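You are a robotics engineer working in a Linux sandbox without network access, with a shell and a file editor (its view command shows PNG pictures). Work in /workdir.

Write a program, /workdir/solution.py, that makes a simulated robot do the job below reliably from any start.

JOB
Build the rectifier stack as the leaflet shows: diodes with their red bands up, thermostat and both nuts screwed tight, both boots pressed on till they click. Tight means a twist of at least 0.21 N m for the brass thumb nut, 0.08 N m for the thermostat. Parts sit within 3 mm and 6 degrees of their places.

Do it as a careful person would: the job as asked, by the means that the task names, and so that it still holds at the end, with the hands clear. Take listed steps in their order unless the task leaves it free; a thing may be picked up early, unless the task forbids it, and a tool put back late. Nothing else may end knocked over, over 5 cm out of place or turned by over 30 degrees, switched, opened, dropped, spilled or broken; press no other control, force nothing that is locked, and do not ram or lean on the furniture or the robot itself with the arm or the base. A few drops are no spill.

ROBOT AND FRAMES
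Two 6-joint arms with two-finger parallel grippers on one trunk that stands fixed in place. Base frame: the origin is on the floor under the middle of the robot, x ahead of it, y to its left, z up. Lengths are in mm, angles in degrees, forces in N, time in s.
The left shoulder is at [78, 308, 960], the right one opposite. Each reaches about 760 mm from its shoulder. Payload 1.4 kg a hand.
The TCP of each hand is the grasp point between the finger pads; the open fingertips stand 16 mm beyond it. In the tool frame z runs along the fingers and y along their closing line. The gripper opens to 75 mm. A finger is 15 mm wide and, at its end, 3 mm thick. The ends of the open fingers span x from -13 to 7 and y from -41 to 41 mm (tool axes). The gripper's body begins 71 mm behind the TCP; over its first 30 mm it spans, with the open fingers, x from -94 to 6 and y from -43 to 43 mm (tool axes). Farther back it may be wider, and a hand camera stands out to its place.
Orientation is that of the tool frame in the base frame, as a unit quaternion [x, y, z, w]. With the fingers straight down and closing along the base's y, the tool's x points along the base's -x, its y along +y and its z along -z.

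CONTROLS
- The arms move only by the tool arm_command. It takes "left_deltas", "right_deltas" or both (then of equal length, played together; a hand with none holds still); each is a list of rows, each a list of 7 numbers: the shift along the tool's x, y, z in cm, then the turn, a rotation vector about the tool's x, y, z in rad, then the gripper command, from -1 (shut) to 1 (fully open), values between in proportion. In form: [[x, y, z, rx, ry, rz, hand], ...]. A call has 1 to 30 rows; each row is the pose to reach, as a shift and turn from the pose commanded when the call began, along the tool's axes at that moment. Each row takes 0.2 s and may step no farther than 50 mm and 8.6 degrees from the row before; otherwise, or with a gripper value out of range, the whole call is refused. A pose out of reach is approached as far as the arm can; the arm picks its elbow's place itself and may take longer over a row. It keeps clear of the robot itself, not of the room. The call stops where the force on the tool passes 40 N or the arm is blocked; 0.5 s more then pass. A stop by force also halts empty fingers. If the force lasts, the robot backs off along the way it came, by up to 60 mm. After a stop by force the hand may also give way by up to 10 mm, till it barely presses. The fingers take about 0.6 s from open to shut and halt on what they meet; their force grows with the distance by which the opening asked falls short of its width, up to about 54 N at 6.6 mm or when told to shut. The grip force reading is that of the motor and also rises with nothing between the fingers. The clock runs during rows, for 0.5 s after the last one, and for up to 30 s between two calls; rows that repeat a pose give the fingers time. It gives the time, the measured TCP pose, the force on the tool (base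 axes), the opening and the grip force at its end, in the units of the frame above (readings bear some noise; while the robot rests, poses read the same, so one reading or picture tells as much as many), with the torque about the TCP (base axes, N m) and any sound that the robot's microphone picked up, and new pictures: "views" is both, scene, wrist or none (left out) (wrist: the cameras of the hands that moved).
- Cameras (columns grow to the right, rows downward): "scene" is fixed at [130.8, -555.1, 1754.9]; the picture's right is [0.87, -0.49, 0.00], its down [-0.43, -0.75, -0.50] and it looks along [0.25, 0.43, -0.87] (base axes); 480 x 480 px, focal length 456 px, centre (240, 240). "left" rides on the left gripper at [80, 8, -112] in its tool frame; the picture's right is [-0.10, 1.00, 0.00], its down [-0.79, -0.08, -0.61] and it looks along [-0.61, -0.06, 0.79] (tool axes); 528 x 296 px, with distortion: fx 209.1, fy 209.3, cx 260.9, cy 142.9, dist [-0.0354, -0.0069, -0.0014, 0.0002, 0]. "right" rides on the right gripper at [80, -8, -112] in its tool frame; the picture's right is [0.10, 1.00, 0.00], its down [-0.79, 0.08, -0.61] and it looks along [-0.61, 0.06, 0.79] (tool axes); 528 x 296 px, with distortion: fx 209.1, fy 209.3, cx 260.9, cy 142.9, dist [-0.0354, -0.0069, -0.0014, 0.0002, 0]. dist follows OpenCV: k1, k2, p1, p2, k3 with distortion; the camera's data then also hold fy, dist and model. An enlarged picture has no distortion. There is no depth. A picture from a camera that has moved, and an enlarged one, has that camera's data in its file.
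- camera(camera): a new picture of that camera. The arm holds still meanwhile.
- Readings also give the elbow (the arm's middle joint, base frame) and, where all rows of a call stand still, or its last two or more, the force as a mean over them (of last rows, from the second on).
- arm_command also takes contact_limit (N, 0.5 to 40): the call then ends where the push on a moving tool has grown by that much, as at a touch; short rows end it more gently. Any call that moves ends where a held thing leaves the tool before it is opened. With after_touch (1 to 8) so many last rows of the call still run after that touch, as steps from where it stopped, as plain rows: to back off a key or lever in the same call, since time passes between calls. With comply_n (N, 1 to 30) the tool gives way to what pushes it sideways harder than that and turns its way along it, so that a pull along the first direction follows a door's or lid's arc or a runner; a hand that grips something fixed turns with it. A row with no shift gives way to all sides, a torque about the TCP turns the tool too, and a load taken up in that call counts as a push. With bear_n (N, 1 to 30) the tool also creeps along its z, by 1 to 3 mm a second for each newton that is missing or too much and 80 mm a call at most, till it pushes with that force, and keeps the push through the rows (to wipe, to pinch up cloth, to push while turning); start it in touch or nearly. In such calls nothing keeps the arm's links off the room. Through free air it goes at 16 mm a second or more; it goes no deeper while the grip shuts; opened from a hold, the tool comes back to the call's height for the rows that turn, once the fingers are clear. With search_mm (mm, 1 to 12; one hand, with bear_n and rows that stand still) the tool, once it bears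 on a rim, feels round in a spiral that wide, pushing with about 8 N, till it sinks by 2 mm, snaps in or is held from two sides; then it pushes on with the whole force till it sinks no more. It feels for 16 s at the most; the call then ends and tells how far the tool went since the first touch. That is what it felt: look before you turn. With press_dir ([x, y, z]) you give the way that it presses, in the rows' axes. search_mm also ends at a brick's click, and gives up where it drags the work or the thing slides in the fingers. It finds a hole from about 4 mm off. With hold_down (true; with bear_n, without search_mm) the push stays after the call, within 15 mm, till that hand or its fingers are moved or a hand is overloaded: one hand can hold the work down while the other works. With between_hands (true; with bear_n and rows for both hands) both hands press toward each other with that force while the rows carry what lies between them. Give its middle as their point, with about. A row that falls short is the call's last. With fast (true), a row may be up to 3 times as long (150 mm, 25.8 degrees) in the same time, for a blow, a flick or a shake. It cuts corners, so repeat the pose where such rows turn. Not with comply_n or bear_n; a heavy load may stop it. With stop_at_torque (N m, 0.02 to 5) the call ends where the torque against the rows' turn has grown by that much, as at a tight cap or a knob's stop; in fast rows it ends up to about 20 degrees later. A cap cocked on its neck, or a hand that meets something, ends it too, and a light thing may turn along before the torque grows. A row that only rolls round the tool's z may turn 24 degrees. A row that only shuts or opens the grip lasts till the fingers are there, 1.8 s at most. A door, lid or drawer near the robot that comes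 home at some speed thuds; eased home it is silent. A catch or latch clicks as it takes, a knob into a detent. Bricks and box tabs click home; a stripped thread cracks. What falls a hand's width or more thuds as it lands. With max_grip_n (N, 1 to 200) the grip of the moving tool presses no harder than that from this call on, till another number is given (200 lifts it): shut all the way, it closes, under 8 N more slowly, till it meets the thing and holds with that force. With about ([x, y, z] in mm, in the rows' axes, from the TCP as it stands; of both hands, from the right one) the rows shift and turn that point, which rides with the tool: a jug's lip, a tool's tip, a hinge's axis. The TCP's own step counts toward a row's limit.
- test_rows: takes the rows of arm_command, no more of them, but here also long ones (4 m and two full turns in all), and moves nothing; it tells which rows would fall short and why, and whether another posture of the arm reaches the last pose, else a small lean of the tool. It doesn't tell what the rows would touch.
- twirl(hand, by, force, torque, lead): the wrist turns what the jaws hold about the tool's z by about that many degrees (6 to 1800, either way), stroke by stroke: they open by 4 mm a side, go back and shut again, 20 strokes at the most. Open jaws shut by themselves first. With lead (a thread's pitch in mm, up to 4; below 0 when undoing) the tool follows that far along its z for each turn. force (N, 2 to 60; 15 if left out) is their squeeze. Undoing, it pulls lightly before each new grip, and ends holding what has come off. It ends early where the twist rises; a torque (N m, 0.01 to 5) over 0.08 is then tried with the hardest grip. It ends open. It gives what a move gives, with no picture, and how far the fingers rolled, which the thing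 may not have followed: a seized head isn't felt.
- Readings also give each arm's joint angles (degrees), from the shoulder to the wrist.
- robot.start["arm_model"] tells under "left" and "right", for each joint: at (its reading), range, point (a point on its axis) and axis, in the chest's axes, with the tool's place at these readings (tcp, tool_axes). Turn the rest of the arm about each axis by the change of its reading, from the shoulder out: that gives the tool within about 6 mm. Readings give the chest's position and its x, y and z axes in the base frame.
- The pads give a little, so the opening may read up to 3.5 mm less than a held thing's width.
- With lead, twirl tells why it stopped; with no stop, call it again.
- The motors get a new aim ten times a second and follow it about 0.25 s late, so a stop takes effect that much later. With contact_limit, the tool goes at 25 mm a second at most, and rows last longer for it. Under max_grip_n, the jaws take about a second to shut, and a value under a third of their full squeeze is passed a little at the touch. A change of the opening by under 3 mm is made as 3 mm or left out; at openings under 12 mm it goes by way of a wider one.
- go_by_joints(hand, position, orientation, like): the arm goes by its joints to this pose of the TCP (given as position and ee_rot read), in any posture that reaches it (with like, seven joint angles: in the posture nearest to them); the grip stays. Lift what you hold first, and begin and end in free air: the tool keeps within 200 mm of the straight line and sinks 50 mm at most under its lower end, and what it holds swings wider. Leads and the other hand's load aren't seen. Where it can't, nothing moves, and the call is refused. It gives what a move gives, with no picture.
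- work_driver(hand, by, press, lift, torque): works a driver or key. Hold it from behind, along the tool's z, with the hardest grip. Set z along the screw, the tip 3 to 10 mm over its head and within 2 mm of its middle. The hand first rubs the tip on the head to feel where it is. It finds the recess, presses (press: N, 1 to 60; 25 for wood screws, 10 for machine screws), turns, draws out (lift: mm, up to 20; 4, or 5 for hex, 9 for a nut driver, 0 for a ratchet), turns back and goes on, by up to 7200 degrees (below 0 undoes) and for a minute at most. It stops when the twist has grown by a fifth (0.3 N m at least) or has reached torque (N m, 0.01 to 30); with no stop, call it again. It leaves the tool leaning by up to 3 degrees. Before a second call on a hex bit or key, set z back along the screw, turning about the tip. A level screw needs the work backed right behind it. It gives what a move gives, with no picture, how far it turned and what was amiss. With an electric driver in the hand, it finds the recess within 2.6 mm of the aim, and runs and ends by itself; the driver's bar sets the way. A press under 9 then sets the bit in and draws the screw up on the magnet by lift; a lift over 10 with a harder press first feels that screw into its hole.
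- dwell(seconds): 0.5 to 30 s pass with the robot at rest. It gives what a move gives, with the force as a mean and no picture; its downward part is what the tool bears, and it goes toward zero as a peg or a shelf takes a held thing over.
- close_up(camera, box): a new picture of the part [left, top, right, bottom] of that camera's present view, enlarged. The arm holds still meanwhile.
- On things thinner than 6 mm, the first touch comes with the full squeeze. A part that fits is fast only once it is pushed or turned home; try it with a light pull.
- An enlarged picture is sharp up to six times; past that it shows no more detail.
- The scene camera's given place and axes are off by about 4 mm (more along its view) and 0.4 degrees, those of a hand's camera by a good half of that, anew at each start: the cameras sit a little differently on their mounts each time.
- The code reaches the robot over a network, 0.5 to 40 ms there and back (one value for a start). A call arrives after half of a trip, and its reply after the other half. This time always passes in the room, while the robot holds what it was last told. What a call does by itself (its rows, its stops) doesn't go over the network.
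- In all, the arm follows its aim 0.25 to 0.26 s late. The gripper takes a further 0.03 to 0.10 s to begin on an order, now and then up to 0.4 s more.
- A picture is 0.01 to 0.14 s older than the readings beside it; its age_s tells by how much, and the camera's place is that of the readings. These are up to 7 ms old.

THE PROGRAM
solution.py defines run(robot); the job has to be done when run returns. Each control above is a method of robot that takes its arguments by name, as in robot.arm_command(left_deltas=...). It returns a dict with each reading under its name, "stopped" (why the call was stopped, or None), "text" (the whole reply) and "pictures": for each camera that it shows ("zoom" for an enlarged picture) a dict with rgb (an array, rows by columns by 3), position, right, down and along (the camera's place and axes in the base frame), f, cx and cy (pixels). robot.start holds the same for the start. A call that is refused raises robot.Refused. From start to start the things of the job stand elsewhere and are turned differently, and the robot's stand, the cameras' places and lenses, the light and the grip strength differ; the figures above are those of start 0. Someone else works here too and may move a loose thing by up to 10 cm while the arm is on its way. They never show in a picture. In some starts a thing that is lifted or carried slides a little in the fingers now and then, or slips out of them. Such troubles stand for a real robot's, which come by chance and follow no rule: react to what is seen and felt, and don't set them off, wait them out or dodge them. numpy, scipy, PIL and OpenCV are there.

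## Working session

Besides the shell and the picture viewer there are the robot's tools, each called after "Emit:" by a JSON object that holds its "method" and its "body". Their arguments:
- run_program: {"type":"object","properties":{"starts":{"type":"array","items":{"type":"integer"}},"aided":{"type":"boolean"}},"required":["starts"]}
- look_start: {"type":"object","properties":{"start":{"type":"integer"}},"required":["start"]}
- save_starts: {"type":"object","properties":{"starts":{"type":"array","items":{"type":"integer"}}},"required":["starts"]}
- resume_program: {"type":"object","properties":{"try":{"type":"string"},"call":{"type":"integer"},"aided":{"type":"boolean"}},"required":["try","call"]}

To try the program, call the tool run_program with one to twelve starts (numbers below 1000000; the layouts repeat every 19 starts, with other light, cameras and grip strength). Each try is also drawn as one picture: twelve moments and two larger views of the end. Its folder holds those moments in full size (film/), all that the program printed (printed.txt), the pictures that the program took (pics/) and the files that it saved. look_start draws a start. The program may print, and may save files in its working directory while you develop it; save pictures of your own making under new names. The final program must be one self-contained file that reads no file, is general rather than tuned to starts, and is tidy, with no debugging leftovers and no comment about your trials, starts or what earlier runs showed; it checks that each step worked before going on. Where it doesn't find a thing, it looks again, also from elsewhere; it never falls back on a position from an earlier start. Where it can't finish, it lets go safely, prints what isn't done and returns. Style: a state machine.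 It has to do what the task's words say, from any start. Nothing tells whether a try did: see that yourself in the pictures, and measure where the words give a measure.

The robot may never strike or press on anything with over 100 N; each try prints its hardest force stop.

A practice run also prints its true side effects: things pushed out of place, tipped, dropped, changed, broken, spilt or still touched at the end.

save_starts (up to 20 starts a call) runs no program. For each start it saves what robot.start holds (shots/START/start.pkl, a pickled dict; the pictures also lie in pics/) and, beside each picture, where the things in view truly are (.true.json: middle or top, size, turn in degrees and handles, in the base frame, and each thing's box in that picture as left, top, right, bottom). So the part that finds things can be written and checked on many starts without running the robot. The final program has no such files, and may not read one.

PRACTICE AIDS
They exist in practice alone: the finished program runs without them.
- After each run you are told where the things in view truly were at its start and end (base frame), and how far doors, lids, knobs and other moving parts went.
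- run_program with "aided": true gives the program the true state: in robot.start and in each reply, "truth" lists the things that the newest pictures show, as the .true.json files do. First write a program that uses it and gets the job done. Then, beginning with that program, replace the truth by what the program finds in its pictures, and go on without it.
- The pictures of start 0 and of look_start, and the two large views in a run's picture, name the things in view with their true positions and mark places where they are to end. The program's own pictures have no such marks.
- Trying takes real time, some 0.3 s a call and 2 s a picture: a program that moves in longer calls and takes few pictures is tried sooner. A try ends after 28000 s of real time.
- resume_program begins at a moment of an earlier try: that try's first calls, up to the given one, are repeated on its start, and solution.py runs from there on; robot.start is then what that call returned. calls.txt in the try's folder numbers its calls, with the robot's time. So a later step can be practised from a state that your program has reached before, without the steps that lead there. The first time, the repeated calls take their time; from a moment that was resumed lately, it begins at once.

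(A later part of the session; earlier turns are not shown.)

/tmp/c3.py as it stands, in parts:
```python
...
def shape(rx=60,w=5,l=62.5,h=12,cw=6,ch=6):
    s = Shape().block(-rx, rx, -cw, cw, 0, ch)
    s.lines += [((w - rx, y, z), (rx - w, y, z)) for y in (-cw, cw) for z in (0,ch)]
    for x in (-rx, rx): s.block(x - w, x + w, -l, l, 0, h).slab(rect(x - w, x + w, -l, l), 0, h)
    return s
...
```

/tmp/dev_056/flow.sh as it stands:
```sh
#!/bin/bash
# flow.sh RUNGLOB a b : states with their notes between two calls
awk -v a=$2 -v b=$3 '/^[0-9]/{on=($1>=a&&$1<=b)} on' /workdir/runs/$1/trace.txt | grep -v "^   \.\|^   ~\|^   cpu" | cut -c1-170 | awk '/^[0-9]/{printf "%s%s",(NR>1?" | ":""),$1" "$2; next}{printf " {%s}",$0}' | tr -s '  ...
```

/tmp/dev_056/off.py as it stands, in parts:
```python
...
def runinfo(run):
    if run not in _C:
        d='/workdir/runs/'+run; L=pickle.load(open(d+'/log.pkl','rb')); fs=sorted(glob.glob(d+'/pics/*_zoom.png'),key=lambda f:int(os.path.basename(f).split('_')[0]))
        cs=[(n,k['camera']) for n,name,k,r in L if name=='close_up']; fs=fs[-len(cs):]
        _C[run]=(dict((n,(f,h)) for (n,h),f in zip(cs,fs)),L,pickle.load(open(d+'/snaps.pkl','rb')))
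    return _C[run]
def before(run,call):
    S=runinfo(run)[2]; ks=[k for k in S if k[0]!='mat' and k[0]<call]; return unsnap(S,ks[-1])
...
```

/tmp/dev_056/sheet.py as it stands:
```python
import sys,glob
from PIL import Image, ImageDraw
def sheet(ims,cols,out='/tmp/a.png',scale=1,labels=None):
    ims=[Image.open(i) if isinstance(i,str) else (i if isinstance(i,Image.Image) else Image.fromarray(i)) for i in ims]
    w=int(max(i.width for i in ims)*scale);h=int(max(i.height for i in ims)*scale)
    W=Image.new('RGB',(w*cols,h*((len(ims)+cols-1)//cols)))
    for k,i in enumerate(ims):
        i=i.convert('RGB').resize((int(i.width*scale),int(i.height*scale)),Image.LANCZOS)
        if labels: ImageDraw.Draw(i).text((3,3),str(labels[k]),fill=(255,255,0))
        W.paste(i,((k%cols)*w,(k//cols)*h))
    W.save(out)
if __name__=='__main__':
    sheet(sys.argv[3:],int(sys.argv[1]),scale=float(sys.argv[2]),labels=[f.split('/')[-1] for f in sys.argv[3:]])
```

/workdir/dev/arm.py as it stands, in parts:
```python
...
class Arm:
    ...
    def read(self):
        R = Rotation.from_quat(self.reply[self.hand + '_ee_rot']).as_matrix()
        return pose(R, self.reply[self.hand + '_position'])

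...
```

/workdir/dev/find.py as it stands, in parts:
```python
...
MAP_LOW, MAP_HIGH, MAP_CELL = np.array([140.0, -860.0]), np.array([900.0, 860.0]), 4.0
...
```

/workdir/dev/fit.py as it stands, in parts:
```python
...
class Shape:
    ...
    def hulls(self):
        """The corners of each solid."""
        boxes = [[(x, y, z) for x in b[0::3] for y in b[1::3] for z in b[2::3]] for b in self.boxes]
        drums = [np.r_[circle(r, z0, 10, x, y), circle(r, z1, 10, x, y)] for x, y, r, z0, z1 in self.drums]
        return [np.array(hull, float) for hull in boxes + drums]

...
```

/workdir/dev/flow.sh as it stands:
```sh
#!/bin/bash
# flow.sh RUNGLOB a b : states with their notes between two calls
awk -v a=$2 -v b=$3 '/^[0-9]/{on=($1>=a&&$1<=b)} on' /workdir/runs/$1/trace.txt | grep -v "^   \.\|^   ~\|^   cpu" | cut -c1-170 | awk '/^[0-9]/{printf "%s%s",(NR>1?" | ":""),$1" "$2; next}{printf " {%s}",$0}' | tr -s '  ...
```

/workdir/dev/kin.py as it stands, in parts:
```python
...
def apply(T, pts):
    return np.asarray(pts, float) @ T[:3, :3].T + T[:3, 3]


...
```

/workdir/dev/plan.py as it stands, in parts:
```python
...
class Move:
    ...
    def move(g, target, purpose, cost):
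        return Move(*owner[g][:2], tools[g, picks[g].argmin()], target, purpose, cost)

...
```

Emit:
{"method": "run_program", "body": {"starts": [310,311,312,313,314,315,316,317,318,319]}}

```text
start 310: the program ran to its end; ended at 2026 s after 992 calls; force stops 0; side effects: none; picture: runs/059_start310/film.png
truly, at the start (base frame, mm): lower heat sink middle [575.0, 157.0, 785.0], turned 91.0 degrees; lower bus bar middle [613.0, 438.0, 752.0], turned -85.0 degrees; upper bus bar middle [399.0, -175.0, 740.0], turned 81.0 degrees; diode locator middle [710.0, 147.0, 745.0], turned -87.0 degrees; disc diode middle [331.0, 290.0, 740.0], turned -56.0 degrees; disc diode middle [419.0, 351.0, 740.0], turned -91.0 degrees; disc diode middle [313.0, 598.0, 740.0], turned 60.0 degrees; upper heat sink middle [735.0, 443.0, 748.0], turned -90.0 degrees; stud sleeve middle [474.0, 171.0, 748.0], turned -161.0 degrees; insulating collar middle [656.0, -6.0, 734.0], turned 113.0 degrees; thrust washer middle [539.0, -308.0, 743.0], turned -101.0 degrees; stud sleeve middle [783.0, -275.0, 748.0], turned 130.0 degrees; insulating collar middle [409.0, 123.0, 734.0], turned 8.0 degrees; thrust washer middle [590.0, -317.0, 743.0], turned -101.0 degrees; blue terminal boot middle [648.0, 592.0, 739.0], turned -141.0 degrees; red terminal boot middle [426.0, 555.0, 739.0], turned 90.0 degrees
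truly, at the end (base frame, mm): lower heat sink middle [350.0, 78.0, 785.0], turned 91.0 degrees; lower bus bar middle [383.0, 79.0, 785.0], turned 91.0 degrees; upper bus bar middle [384.0, 79.0, 809.0], turned 91.0 degrees; diode locator middle [350.0, 78.0, 782.0], turned 91.0 degrees; disc diode middle [350.0, 78.0, 789.0], turned -71.0 degrees; disc diode middle [351.0, 26.0, 789.0], turned -135.0 degrees; disc diode middle [348.0, 132.0, 789.0], turned -45.0 degrees; upper heat sink middle [350.0, 78.0, 821.0], turned -89.0 degrees; stud sleeve middle [352.0, -19.0, 793.0], turned 147.0 degrees; thrust washer middle [352.0, -20.0, 822.0], turned -149.0 degrees; stud sleeve middle [348.0, 175.0, 793.0], turned -167.0 degrees; insulating collar middle [348.0, 174.0, 816.0], turned 82.0 degrees; thrust washer middle [348.0, 174.0, 822.0], turned -103.0 degrees; blue terminal boot middle [429.0, 25.0, 791.0], turned -115.0 degrees; red terminal boot middle [427.0, 136.0, 814.0], turned 84.0 degrees; brass thumb nut middle [352.0, -19.0, 831.0], turned -104.0 degrees
The rectifier stack is built.

start 311: the program ran to its end; ended at 1922 s after 913 calls; force stops 0; side effects: none; picture: runs/059_start311/film.png
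truly, at the start (base frame, mm): lower heat sink middle [495.0, 85.0, 785.0], turned -90.0 degrees; lower bus bar middle [563.0, 405.0, 752.0], turned -104.0 degrees; upper bus bar middle [555.0, -346.0, 747.0], turned -12.0 degrees; diode locator middle [675.0, 63.0, 745.0], turned -89.0 degrees; disc diode middle [293.0, 161.0, 740.0], turned -124.0 degrees; disc diode middle [603.0, 234.0, 740.0], turned -83.0 degrees; disc diode middle [376.0, 65.0, 740.0], turned -68.0 degrees; upper heat sink middle [736.0, 453.0, 748.0], turned 83.0 degrees; stud sleeve middle [585.0, -70.0, 748.0], turned 2.0 degrees; insulating collar middle [302.0, -52.0, 734.0], turned -158.0 degrees; thrust washer middle [438.0, -435.0, 743.0], turned -55.0 degrees; stud sleeve middle [252.0, -240.0, 748.0], turned -81.0 degrees; insulating collar middle [248.0, -19.0, 734.0], turned 77.0 degrees; thrust washer middle [481.0, -406.0, 743.0], turned -55.0 degrees; blue terminal boot middle [577.0, 575.0, 739.0], turned -145.0 degrees; red terminal boot middle [268.0, 411.0, 739.0], turned -177.0 degrees
truly, at the end (base frame, mm): lower heat sink middle [404.0, 28.0, 785.0], turned -52.0 degrees; lower bus bar middle [378.0, 8.0, 785.0], turned -52.0 degrees; upper bus bar middle [379.0, 8.0, 809.0], turned -52.0 degrees; diode locator middle [404.0, 29.0, 782.0], turned 128.0 degrees; disc diode middle [404.0, 28.0, 789.0], turned -162.0 degrees; disc diode middle [437.0, -12.0, 789.0], turned -136.0 degrees; upper heat sink middle [405.0, 29.0, 821.0], turned -52.0 degrees; stud sleeve middle [344.0, 104.0, 793.0], turned 27.0 degrees; insulating collar middle [465.0, -48.0, 816.0], turned 87.0 degrees; thrust washer middle [464.0, -48.0, 822.0], turned 90.0 degrees; insulating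 collar middle [344.0, 104.0, 817.0], turned 110.0 degrees; thrust washer middle [345.0, 104.0, 822.0], turned 82.0 degrees; blue terminal boot middle [308.0, 24.0, 791.0], turned -130.0 degrees; red terminal boot middle [379.0, -63.0, 814.0], turned -168.0 degrees; brass thumb nut middle [344.0, 104.0, 831.0], turned -96.0 degrees; brass thumb nut middle [465.0, -48.0, 830.0], turned -118.0 degrees
The rectifier stack is built.

start 312: the program ran to its end; ended at 1738 s after 856 calls; force stops 0; side effects: none; picture: runs/059_start312/film.png
truly, at the start (base frame, mm): lower heat sink middle [509.0, 96.0, 785.0], turned -92.0 degrees; lower bus bar middle [578.0, 436.0, 752.0], turned 86.0 degrees; upper bus bar middle [420.0, -129.0, 745.0], turned -7.0 degrees; diode locator middle [676.0, 76.0, 745.0], turned -94.0 degrees; disc diode middle [357.0, 384.0, 740.0], turned 31.0 degrees; disc diode middle [333.0, 457.0, 740.0], turned -89.0 degrees; disc diode middle [393.0, 291.0, 740.0], turned 159.0 degrees; upper heat sink middle [685.0, 435.0, 748.0], turned -90.0 degrees; stud sleeve middle [490.0, 277.0, 748.0], turned -1.0 degrees; insulating collar middle [359.0, 123.0, 734.0], turned 114.0 degrees; thrust washer middle [588.0, -309.0, 743.0], turned -81.0 degrees; stud sleeve middle [338.0, -311.0, 748.0], turned -157.0 degrees; insulating collar middle [649.0, -146.0, 734.0], turned -112.0 degrees; thrust washer middle [639.0, -302.0, 743.0], turned -81.0 degrees; blue terminal boot middle [452.0, 457.0, 739.0], turned -83.0 degrees; red terminal boot middle [334.0, 564.0, 739.0], turned -64.0 degrees
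truly, at the end (base frame, mm): lower heat sink middle [389.0, 89.0, 785.0], turned -48.0 degrees; lower bus bar middle [364.0, 67.0, 785.0], turned -48.0 degrees; upper bus bar middle [364.0, 67.0, 809.0], turned -49.0 degrees; diode locator middle [389.0, 90.0, 782.0], turned 132.0 degrees; disc diode middle [353.0, 130.0, 789.0], turned -17.0 degrees; disc diode middle [425.0, 51.0, 789.0], turned -106.0 degrees; disc diode middle [388.0, 90.0, 789.0], turned -174.0 degrees; upper heat sink middle [389.0, 89.0, 821.0], turned 131.0 degrees; stud sleeve middle [325.0, 162.0, 793.0], turned -37.0 degrees; insulating collar middle [324.0, 162.0, 817.0], turned 69.0 degrees; thrust washer middle [325.0, 162.0, 822.0], turned 80.0 degrees; stud sleeve middle [453.0, 17.0, 793.0], turned -37.0 degrees; insulating collar middle [454.0, 17.0, 817.0], turned -160.0 degrees; thrust washer middle [454.0, 17.0, 822.0], turned 20.0 degrees; blue terminal boot middle [294.0, 79.0, 791.0], turned -116.0 degrees; red terminal boot middle [367.0, -5.0, 814.0], turned -165.0 degrees
The rectifier stack is built.

start 313: the program ran to its end; ended at 1708 s after 815 calls; force stops 0; side effects: none; picture: runs/059_start313/film.png
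truly, at the start (base frame, mm): lower heat sink middle [524.0, 95.0, 785.0], turned -89.0 degrees; lower bus bar middle [486.0, 396.0, 752.0], turned -89.0 degrees; upper bus bar middle [574.0, -376.0, 749.0], turned -57.0 degrees; diode locator middle [648.0, 24.0, 745.0], turned -94.0 degrees; disc diode middle [660.0, 189.0, 740.0], turned -73.0 degrees; disc diode middle [344.0, 460.0, 740.0], turned -164.0 degrees; disc diode middle [377.0, 38.0, 740.0], turned -130.0 degrees; upper heat sink middle [786.0, 362.0, 748.0], turned -180.0 degrees; stud sleeve middle [452.0, -129.0, 748.0], turned -59.0 degrees; insulating collar middle [709.0, -296.0, 734.0], turned 13.0 degrees; thrust washer middle [475.0, -431.0, 743.0], turned -95.0 degrees; stud sleeve middle [269.0, -241.0, 748.0], turned 114.0 degrees; insulating collar middle [534.0, -174.0, 734.0], turned -102.0 degrees; thrust washer middle [527.0, -436.0, 743.0], turned -95.0 degrees; blue terminal boot middle [612.0, 503.0, 739.0], turned 178.0 degrees; red terminal boot middle [723.0, 424.0, 739.0], turned 10.0 degrees
truly, at the end (base frame, mm): lower heat sink middle [406.0, 30.0, 785.0], turned -72.0 degrees; lower bus bar middle [374.0, 20.0, 785.0], turned -73.0 degrees; upper bus bar middle [374.0, 21.0, 809.0], turned -72.0 degrees; diode locator middle [407.0, 30.0, 782.0], turned -72.0 degrees; disc diode middle [389.0, 81.0, 789.0], turned 94.0 degrees; disc diode middle [423.0, -19.0, 789.0], turned -171.0 degrees; upper heat sink middle [406.0, 31.0, 821.0], turned 107.0 degrees; stud sleeve middle [376.0, 123.0, 793.0], turned -61.0 degrees; insulating collar middle [436.0, -62.0, 816.0], turned -3.0 degrees; thrust washer middle [376.0, 123.0, 822.0], turned 68.0 degrees; stud sleeve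 middle [435.0, -62.0, 793.0], turned 29.0 degrees; insulating collar middle [377.0, 123.0, 817.0], turned -43.0 degrees; thrust washer middle [436.0, -62.0, 822.0], turned 55.0 degrees; blue terminal boot middle [314.0, 60.0, 791.0], turned 164.0 degrees; red terminal boot middle [349.0, -46.0, 814.0], turned -164.0 degrees; brass thumb nut middle [376.0, 123.0, 831.0], turned -131.0 degrees
The rectifier stack is built.

start 314: the program ran to its end; ended at 1639 s after 810 calls; force stops 0; side effects: none; picture: runs/059_start314/film.png
truly, at the start (base frame, mm): lower heat sink middle [465.0, 217.0, 785.0], turned -90.0 degrees; lower bus bar middle [483.0, 541.0, 752.0], turned -89.0 degrees; upper bus bar middle [424.0, -172.0, 750.0], turned -167.0 degrees; diode locator middle [596.0, 225.0, 745.0], turned -85.0 degrees; disc diode middle [268.0, 361.0, 740.0], turned -32.0 degrees; disc diode middle [231.0, 281.0, 740.0], turned 48.0 degrees; disc diode middle [346.0, 275.0, 740.0], turned -155.0 degrees; upper heat sink middle [610.0, 632.0, 748.0], turned 97.0 degrees; stud sleeve middle [498.0, 12.0, 748.0], turned -40.0 degrees; insulating collar middle [453.0, 7.0, 734.0], turned 175.0 degrees; thrust washer middle [365.0, -287.0, 743.0], turned -96.0 degrees; stud sleeve middle [563.0, 75.0, 748.0], turned 82.0 degrees; insulating collar middle [480.0, -357.0, 734.0], turned 22.0 degrees; thrust washer middle [417.0, -293.0, 743.0], turned -96.0 degrees; blue terminal boot middle [365.0, 704.0, 739.0], turned 146.0 degrees; red terminal boot middle [416.0, 366.0, 739.0], turned -25.0 degrees
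truly, at the end (base frame, mm): lower heat sink middle [351.0, 142.0, 785.0], turned -41.0 degrees; lower bus bar middle [329.0, 117.0, 785.0], turned -41.0 degrees; upper bus bar middle [329.0, 118.0, 809.0], turned -41.0 degrees; diode locator middle [351.0, 142.0, 782.0], turned -41.0 degrees; disc diode middle [310.0, 177.0, 789.0], turned -164.0 degrees; disc diode middle [351.0, 142.0, 789.0], turned 66.0 degrees; disc diode middle [391.0, 109.0, 789.0], turned 153.0 degrees; upper heat sink middle [352.0, 143.0, 821.0], turned -41.0 degrees; stud sleeve middle [278.0, 206.0, 793.0], turned -75.0 degrees; insulating collar middle [278.0, 206.0, 817.0], turned -145.0 degrees; thrust washer middle [278.0, 206.0, 822.0], turned 7.0 degrees; insulating collar middle [425.0, 79.0, 816.0], turned 7.0 degrees; thrust washer middle [425.0, 79.0, 822.0], turned 49.0 degrees; blue terminal boot middle [257.0, 120.0, 791.0], turned -112.0 degrees; red terminal boot middle [342.0, 47.0, 814.0], turned -144.0 degrees; brass thumb nut middle [278.0, 205.0, 831.0], turned 80.0 degrees
The rectifier stack is built.

start 315: the program ran to its end; ended at 1905 s after 933 calls; force stops 0; side effects: none; picture: runs/059_start315/film.png
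truly, at the start (base frame, mm): lower heat sink middle [513.0, 81.0, 785.0], turned 87.0 degrees; lower bus bar middle [555.0, 384.0, 752.0], turned -90.0 degrees; upper bus bar middle [566.0, -373.0, 746.0], turned -6.0 degrees; diode locator middle [654.0, 60.0, 745.0], turned -84.0 degrees; disc diode middle [664.0, 253.0, 740.0], turned 150.0 degrees; disc diode middle [378.0, 343.0, 740.0], turned 82.0 degrees; disc diode middle [416.0, 259.0, 740.0], turned -7.0 degrees; upper heat sink middle [724.0, 506.0, 748.0], turned 107.0 degrees; stud sleeve middle [521.0, -78.0, 748.0], turned 149.0 degrees; insulating collar middle [354.0, -31.0, 734.0], turned -173.0 degrees; thrust washer middle [466.0, -411.0, 743.0], turned -62.0 degrees; stud sleeve middle [328.0, 29.0, 748.0], turned -17.0 degrees; thrust washer middle [512.0, -386.0, 743.0], turned -62.0 degrees; blue terminal boot middle [480.0, 573.0, 739.0], turned 138.0 degrees; red terminal boot middle [466.0, 509.0, 739.0], turned 19.0 degrees; brass thumb nut middle [288.0, -56.0, 737.0], turned -108.0 degrees
truly, at the end (base frame, mm): lower heat sink middle [365.0, 55.0, 785.0], turned 126.0 degrees; lower bus bar middle [391.0, 75.0, 785.0], turned 126.0 degrees; upper bus bar middle [391.0, 75.0, 809.0], turned 126.0 degrees; diode locator middle [365.0, 55.0, 782.0], turned 126.0 degrees; disc diode middle [397.0, 12.0, 789.0], turned 87.0 degrees; disc diode middle [365.0, 55.0, 789.0], turned -1.0 degrees; upper heat sink middle [365.0, 54.0, 821.0], turned 126.0 degrees; stud sleeve middle [422.0, -23.0, 793.0], turned 159.0 degrees; insulating collar middle [422.0, -23.0, 817.0], turned 160.0 degrees; thrust washer middle [308.0, 133.0, 822.0], turned 61.0 degrees; stud sleeve middle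 [308.0, 134.0, 793.0], turned -44.0 degrees; insulating collar middle [307.0, 133.0, 816.0], turned -118.0 degrees; thrust washer middle [422.0, -23.0, 822.0], turned -44.0 degrees; blue terminal boot middle [460.0, 55.0, 791.0], turned 92.0 degrees; red terminal boot middle [394.0, 146.0, 814.0], turned 81.0 degrees; brass thumb nut middle [423.0, -23.0, 831.0], turned 105.0 degrees
The rectifier stack is built.

start 316: the program ran to its end; ended at 1618 s after 793 calls; force stops 0; side effects: none; picture: runs/059_start316/film.png
truly, at the start (base frame, mm): lower heat sink middle [402.0, -93.0, 785.0], turned -1.0 degrees; lower bus bar middle [482.0, 153.0, 752.0], turned -114.0 degrees; upper bus bar middle [556.0, -569.0, 746.0], turned -93.0 degrees; diode locator middle [604.0, -175.0, 745.0], turned -107.0 degrees; disc diode middle [462.0, 408.0, 740.0], turned -144.0 degrees; disc diode middle [632.0, 381.0, 740.0], turned 159.0 degrees; disc diode middle [298.0, 260.0, 740.0], turned -82.0 degrees; upper heat sink middle [632.0, 178.0, 748.0], turned -94.0 degrees; stud sleeve middle [603.0, -422.0, 748.0], turned -164.0 degrees; insulating collar middle [286.0, -498.0, 734.0], turned 128.0 degrees; thrust washer middle [430.0, -595.0, 743.0], turned -92.0 degrees; stud sleeve middle [331.0, -330.0, 748.0], turned -6.0 degrees; thrust washer middle [482.0, -597.0, 743.0], turned -92.0 degrees; blue terminal boot middle [248.0, 85.0, 739.0], turned -128.0 degrees; red terminal boot middle [350.0, 144.0, 739.0], turned -2.0 degrees; brass thumb nut middle [412.0, -300.0, 737.0], turned 67.0 degrees
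truly, at the end (base frame, mm): lower heat sink middle [358.0, -57.0, 785.0], turned 9.0 degrees; lower bus bar middle [363.0, -91.0, 785.0], turned 9.0 degrees; upper bus bar middle [363.0, -90.0, 809.0], turned 9.0 degrees; diode locator middle [357.0, -57.0, 782.0], turned -171.0 degrees; disc diode middle [304.0, -65.0, 789.0], turned 179.0 degrees; disc diode middle [410.0, -49.0, 789.0], turned 122.0 degrees; disc diode middle [357.0, -56.0, 789.0], turned -89.0 degrees; upper heat sink middle [358.0, -57.0, 821.0], turned -171.0 degrees; stud sleeve middle [454.0, -42.0, 793.0], turned -115.0 degrees; blue terminal boot middle [314.0, -143.0, 791.0], turned -169.0 degrees; red terminal boot middle [425.0, -126.0, 814.0], turned -81.0 degrees; brass thumb nut middle [262.0, -72.0, 831.0], turned -2.0 degrees; brass thumb nut middle [454.0, -42.0, 830.0], turned 56.0 degrees; washer rest middle [456.0, -596.0, 736.0], turned -2.0 degrees
The rectifier stack is built.

start 317: the program ran to its end; ended at 1236 s after 594 calls; force stops 0; side effects: none; picture: runs/059_start317/film.png
truly, at the start (base frame, mm): lower heat sink middle [484.0, 165.0, 785.0], turned -89.0 degrees; lower bus bar middle [561.0, 438.0, 752.0], turned -90.0 degrees; upper bus bar middle [743.0, -167.0, 748.0], turned 47.0 degrees; diode locator middle [643.0, 169.0, 745.0], turned -76.0 degrees; disc diode middle [448.0, 454.0, 740.0], turned 68.0 degrees; disc diode middle [324.0, 549.0, 740.0], turned 24.0 degrees; disc diode middle [332.0, 217.0, 740.0], turned -148.0 degrees; upper heat sink middle [705.0, 559.0, 748.0], turned -80.0 degrees; stud sleeve middle [377.0, 277.0, 748.0], turned -107.0 degrees; insulating collar middle [778.0, -200.0,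 734.0], turned 8.0 degrees; thrust washer middle [383.0, -190.0, 743.0], turned -101.0 degrees; stud sleeve middle [456.0, -45.0, 748.0], turned 169.0 degrees; insulating collar middle [420.0, -257.0, 734.0], turned 146.0 degrees; thrust washer middle [434.0, -199.0, 743.0], turned -101.0 degrees; blue terminal boot middle [502.0, 736.0, 739.0], turned 34.0 degrees; red terminal boot middle [398.0, 525.0, 739.0], turned 14.0 degrees
truly, at the end (base frame, mm): lower heat sink middle [391.0, 45.0, 785.0], turned -114.0 degrees; lower bus bar middle [359.0, 59.0, 785.0], turned -114.0 degrees; upper bus bar middle [359.0, 58.0, 809.0], turned -114.0 degrees; diode locator middle [390.0, 45.0, 782.0], turned -114.0 degrees; disc diode middle [411.0, 94.0, 789.0], turned -14.0 degrees; disc diode middle [368.0, -3.0, 789.0], turned -88.0 degrees; disc diode middle [390.0, 46.0, 789.0], turned -141.0 degrees; upper heat sink middle [569.0, 406.0, 760.0], turned -88.0 degrees; stud sleeve middle [430.0, 134.0, 793.0], turned -125.0 degrees; insulating collar middle [778.0, -200.0, 734.0], turned 8.0 degrees; thrust washer middle [383.0, -190.0, 743.0], turned -101.0 degrees; stud sleeve middle [351.0, -44.0, 793.0], turned -170.0 degrees; insulating collar middle [420.0, -257.0, 734.0], turned 146.0 degrees; thrust washer middle [434.0, -199.0, 743.0], turned -101.0 degrees; blue terminal boot middle [502.0, 736.0, 739.0], turned 34.0 degrees; red terminal boot middle [432.0, 566.0, 740.0], turned 114.0 degrees
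Stopped: there is no room to put down the upper heat sink.
Not done: upper heat sink, collar, washer, nut, blue boot, red boot, bar rest

start 318: the program ran to its end; ended at 2117 s after 1011 calls; force stops 0; side effects: none; picture: runs/059_start318/film.png
truly, at the start (base frame, mm): lower heat sink middle [498.0, 107.0, 785.0], turned -86.0 degrees; lower bus bar middle [542.0, 371.0, 752.0], turned -85.0 degrees; upper bus bar middle [551.0, -225.0, 752.0], turned -90.0 degrees; diode locator middle [665.0, 149.0, 745.0], turned -86.0 degrees; disc diode middle [406.0, 576.0, 740.0], turned -110.0 degrees; disc diode middle [386.0, 334.0, 740.0], turned 79.0 degrees; disc diode middle [274.0, 169.0, 740.0], turned -32.0 degrees; upper heat sink middle [753.0, 413.0, 748.0], turned 172.0 degrees; stud sleeve middle [445.0, -143.0, 748.0], turned 36.0 degrees; insulating collar middle [394.0, -418.0, 734.0], turned 16.0 degrees; thrust washer middle [623.0, -376.0, 743.0], turned -120.0 degrees; stud sleeve middle [405.0, -198.0, 748.0], turned -155.0 degrees; insulating collar middle [602.0, -66.0, 734.0], turned -145.0 degrees; blue terminal boot middle [612.0, 546.0, 739.0], turned 79.0 degrees; red terminal boot middle [298.0, 442.0, 739.0], turned -116.0 degrees; brass thumb nut middle [326.0, 36.0, 737.0], turned 61.0 degrees
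truly, at the end (base frame, mm): lower heat sink middle [378.0, 106.0, 785.0], turned -47.0 degrees; lower bus bar middle [353.0, 83.0, 785.0], turned -46.0 degrees; upper bus bar middle [352.0, 83.0, 809.0], turned -47.0 degrees; diode locator middle [376.0, 106.0, 782.0], turned 133.0 degrees; disc diode middle [412.0, 67.0, 789.0], turned 173.0 degrees; disc diode middle [376.0, 105.0, 789.0], turned 48.0 degrees; disc diode middle [339.0, 144.0, 789.0], turned -33.0 degrees; upper heat sink middle [377.0, 107.0, 821.0], turned 134.0 degrees; stud sleeve middle [310.0, 176.0, 793.0], turned 100.0 degrees; insulating collar middle [444.0, 36.0, 816.0], turned 71.0 degrees; stud sleeve middle [444.0, 36.0, 793.0], turned -170.0 degrees; insulating collar middle [311.0, 177.0, 817.0], turned -46.0 degrees; blue terminal boot middle [282.0, 93.0, 791.0], turned -127.0 degrees; red terminal boot middle [359.0, 12.0, 814.0], turned -74.0 degrees; brass thumb nut middle [444.0, 35.0, 830.0], turned -44.0 degrees; brass thumb nut middle [311.0, 176.0, 831.0], turned 65.0 degrees
The rectifier stack is built.

start 319: the program ran to its end; ended at 2571 s after 1313 calls; force stops 0; side effects: none; picture: runs/059_start319/film.png
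truly, at the start (base frame, mm): lower heat sink middle [361.0, -146.0, 785.0], turned -20.0 degrees; lower bus bar middle [543.0, 129.0, 752.0], turned -97.0 degrees; upper bus bar middle [520.0, -421.0, 759.0], turned 2.0 degrees; diode locator middle [635.0, -181.0, 745.0], turned -80.0 degrees; disc diode middle [403.0, 350.0, 740.0], turned -76.0 degrees; disc diode middle [322.0, 5.0, 740.0], turned -70.0 degrees; disc diode middle [292.0, 208.0, 740.0], turned -178.0 degrees; upper heat sink middle [789.0, 199.0, 748.0], turned 124.0 degrees; stud sleeve middle [289.0, -563.0, 748.0], turned -50.0 degrees; insulating collar middle [494.0, -661.0, 734.0], turned -79.0 degrees; thrust washer middle [554.0, -644.0, 743.0], turned -82.0 degrees; stud sleeve middle [383.0, -605.0, 748.0], turned 59.0 degrees; insulating collar middle [698.0, -332.0, 734.0], turned 48.0 degrees; thrust washer middle [606.0, -638.0, 743.0], turned -82.0 degrees; blue terminal boot middle [482.0, 302.0, 739.0], turned 50.0 degrees; red terminal boot middle [666.0, 195.0, 739.0], turned 150.0 degrees
truly, at the end (base frame, mm): lower heat sink middle [355.0, -72.0, 785.0], turned 7.0 degrees; lower bus bar middle [360.0, -105.0, 785.0], turned 7.0 degrees; upper bus bar middle [360.0, -105.0, 809.0], turned 7.0 degrees; diode locator middle [356.0, -72.0, 782.0], turned 7.0 degrees; disc diode middle [304.0, -79.0, 789.0], turned -83.0 degrees; disc diode middle [409.0, -66.0, 789.0], turned -165.0 degrees; disc diode middle [356.0, -72.0, 789.0], turned 46.0 degrees; upper heat sink middle [356.0, -71.0, 821.0], turned -173.0 degrees; insulating collar middle [451.0, -60.0, 816.0], turned -14.0 degrees; insulating collar middle [258.0, -83.0, 817.0], turned 51.0 degrees; thrust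 washer middle [452.0, -60.0, 822.0], turned 11.0 degrees; blue terminal boot middle [310.0, -156.0, 791.0], turned -39.0 degrees; red terminal boot middle [420.0, -143.0, 814.0], turned -84.0 degrees; brass thumb nut middle [451.0, -61.0, 830.0], turned 143.0 degrees; brass thumb nut middle [258.0, -84.0, 831.0], turned -8.0 degrees; thermostat middle [361.0, -125.0, 789.0], turned -67.0 degrees
The rectifier stack is built.
```

```bash
cd /workdir/dev
./sum.sh '059*317' | cut -c1-700; ./sum.sh '059*319' | cut -c1-500; ./sum.sh '059*31[0-68]' | grep -E '==|!|END|taps[5-9]' | cut -c1-240
```

```text
== 059_start317
  190 thermostat: 94rel 109TOW 122rel
  388 locator: 238dra 282SURVE 325rel !a part slipped out of the fingers 334RECOV 337SEARC 344rel
   upper heat sink: 442dra 462rel 465INSPx 465rel 510SURVE 554dra 571rel !there is no room to put down the upper heat sink 579RECOV !there is no room to put down the upper heat sink 580RECOV !there is no room to put down the upper heat sink 581RECOV !there is no room to put down the upper heat sink 582RECOV !there is no room to put down the upper heat sink 583RECOV !there is no room to put down the upper heat sink 584RECOV !there is no room to put down the upper heat sink 585RECOV !there is no room to put down the upper heat sink 586RECOV !there is no room to put down the upper heat sink 587RECOV !there is no room to put down the upper heat sink !there is no room to put down the upper heat s
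  END 594 cpu 267.0
== 059_start319
  169 thermostat: 95rel 110TOW
  571 locator: !a part slipped out of the fingers 228RECOV 231SEARC 236dra 254SURVE 300INSPx 300dra 318SURVE 361dra 377SURVE 423INSPx 423dra 445INSPx 450INSPx 455INSPx 483SURVE 526rel
  669 diode: !a part slipped out of the fingers 579RECOV CHECK0.23 183 [-0.67 -0.61 7.3] 6.9 3.3 NOT CHECK0.27 135 [1.4 0.69 2.8] 2.8 19.7 587SEARC 596SEARC 601SURVE MISSING [diode] 647SEARC
  791 diode: 686SURVE MISSING [diode] 729SURVE
  939 upper heat sink: 791dra 838SURVE 881dra 898rel
  978 collar: 939rel
  1059 washer: 1023rel
  1241 blue boot: 1192rel CHECK0.76 179 [1.7 -0.48 1.4] -3.1 0.33
  1294 red boot: 1241rel CHECK0.84 132 [0.42 0.06 0.26] -3.0 0.47
   bar rest: 1294SEARC 1301SEARC
  END 1313 cpu 480.3
== 059_start310
  452 locator: 304dra 347SURVE 391rel !a part slipped out of the fingers 415RECOV 418SEARC
  END 992 cpu 295.0
== 059_start311
  END 913 cpu 303.2
== 059_start312
  374 diode: !a part slipped out of the fingers 349RECOV 352SEARC
  407 diode: !a part slipped out of the fingers 382RECOV 385SEARC
  END 856 cpu 226.6
== 059_start313
  END 815 cpu 214.5
== 059_start314
  216 thermostat: 95rel 110rel !a part slipped out of the fingers 118RECOV 121SEARC 126rel 140TOW 151rel
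  END 810 cpu 217.1
== 059_start315
  END 933 cpu 306.6
== 059_start316
  END 793 cpu 225.0
== 059_start318
  253 thermostat: 99SURVE 99rel 114rel !a part slipped out of the fingers 120RECOV 123SEARC 128rel 142TOW 158RAKE 171dra 187rel
  489 diode: !a part slipped out of the fingers 463RECOV 466SEARC
  END 1011 cpu 346.8
```

```bash
cd /workdir/dev && ./flow.sh '059*317' 440 580 | fold -w 4000 | cut -c1-3500; cat > /tmp/m.py <<'E'
exec(open('/workdir/dev/off.py').read())
def draw(job,extra=(),k=5):
    sc=job.scene; m=np.clip(sc.open_mat*3,0,160).astype('u1'); im=cv2.resize(np.dstack([m//2,m,m//2]),None,fx=k,fy=k,interpolation=cv2.INTER_NEAREST); im[cv2.resize((sc.open_mat==0).astype('u1'),None,fx=k,fy=k,interpolation=cv2.INTER_NEAREST)>0]=(40,40,120)
    P=lambda p:(((np.asarray(p)[...,:2]-MAP_LOW)/MAP_CELL+.5)*k).astype(np.int32)
    for t in sc.things:
        for h in t.kind.shape.hulls(): cv2.polylines(im,[cv2.convexHull(P(apply(t.T,h)))],True,(255,255,0) if t.built else (255,255,255),1)
    for kind,T in extra:
        for h in kind.shape.hulls(): cv2.polylines(im,[cv2.convexHull(P(apply(T,h)))],True,(0,255,255),1)
    return np.ascontiguousarray(im.transpose(1,0,2)[::-1,::-1])
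if __name__=='__main__':
    run=sys.argv[1]; S=runinfo(run)[2]; ims=[]
    for c in sys.argv[2:]:
        job=before(run,int(c)+1); ex=[(job.part.kind,job.move.target)] if job.part and job.move and job.move.target is not None else []
        ims.append(draw(job,ex,3))
    cv2.imwrite('/tmp/a.png',np.vstack(ims))
E
python3 /tmp/m.py 059_start317 442 554 571
```

```text
440 VERIFY {CHECK 0.72 145 [-0.68 -1.1 0.08] -0.22 0.54 } | 442 CHOOSE_PART | 442 PLAN {move drag right lean 41 w 50 cost 25.2 from [731 -131 738] r 692 to [671 -131 738]} | 442 INSPECT | 448 GRASP | 452 DRAG | 455 SEARCH {at [675 -135 736] 0.64} | 462 PLAN {move relay right lean 43 w 50 cost 13.7 from [675 -135 736] r 636 to [330 240 730]} | 462 INSPECT | 465 PLAN {move relay right lean 45 w 50 cost 14.2 from [679 -132 738] r 641 to [330 240 730]} | 465 INSPECT | 467 GRASP | 471 CARRY | 472 SET_DOWN | 480 PLAN {move build left lean 9 w 50 cost 3.2 from [331 241 731] r 276 to [397 52 799]} | 480 INSPECT | 485 GRASP | 490 CARRY | 493 ALIGN | 495 INSERT | 499 ALIGN | 501 INSERT | 505 LOWER | 508 VERIFY {CHECK 0.83 176 [1.0 -1.0 0.77] -0.17 0.16 } | 510 SURVEY {found lowerh[397,51]0.00 thermo[348,72]0.80 sleeve[360,-38]0.78 sleeve[435,141]0.72 lowerb[397,51]0.73 diode[377,2]0.88 diode[397,51]0.85 diode[418,100]0.78 locato[397} | 554 SITE_BASE {base [397 51 730] -112.8 None} | 554 CHOOSE_PART | 554 PLAN {move drag left lean 48 w 8.2 cost 25.3 from [704 572 731] r 698 to [646 556 731]} | 554 INSPECT | 558 GRASP | 561 DRAG | 564 SEARCH {at [653 557 731] 0.70} | 571 PLAN {move relay left lean 40 w 57 cost 14.1 from [653 557 731] r 645 to [455 240 730]} | 571 INSPECT | 574 GRASP | 578 CARRY | 579 SET_DOWN {TROUBLE there is no room to put down the upper heat sink} | 579 RECOVER | 580 SET_DOWN {TROUBLE there is no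 room to put down the upper heat sink} | 580 RECOVER
```

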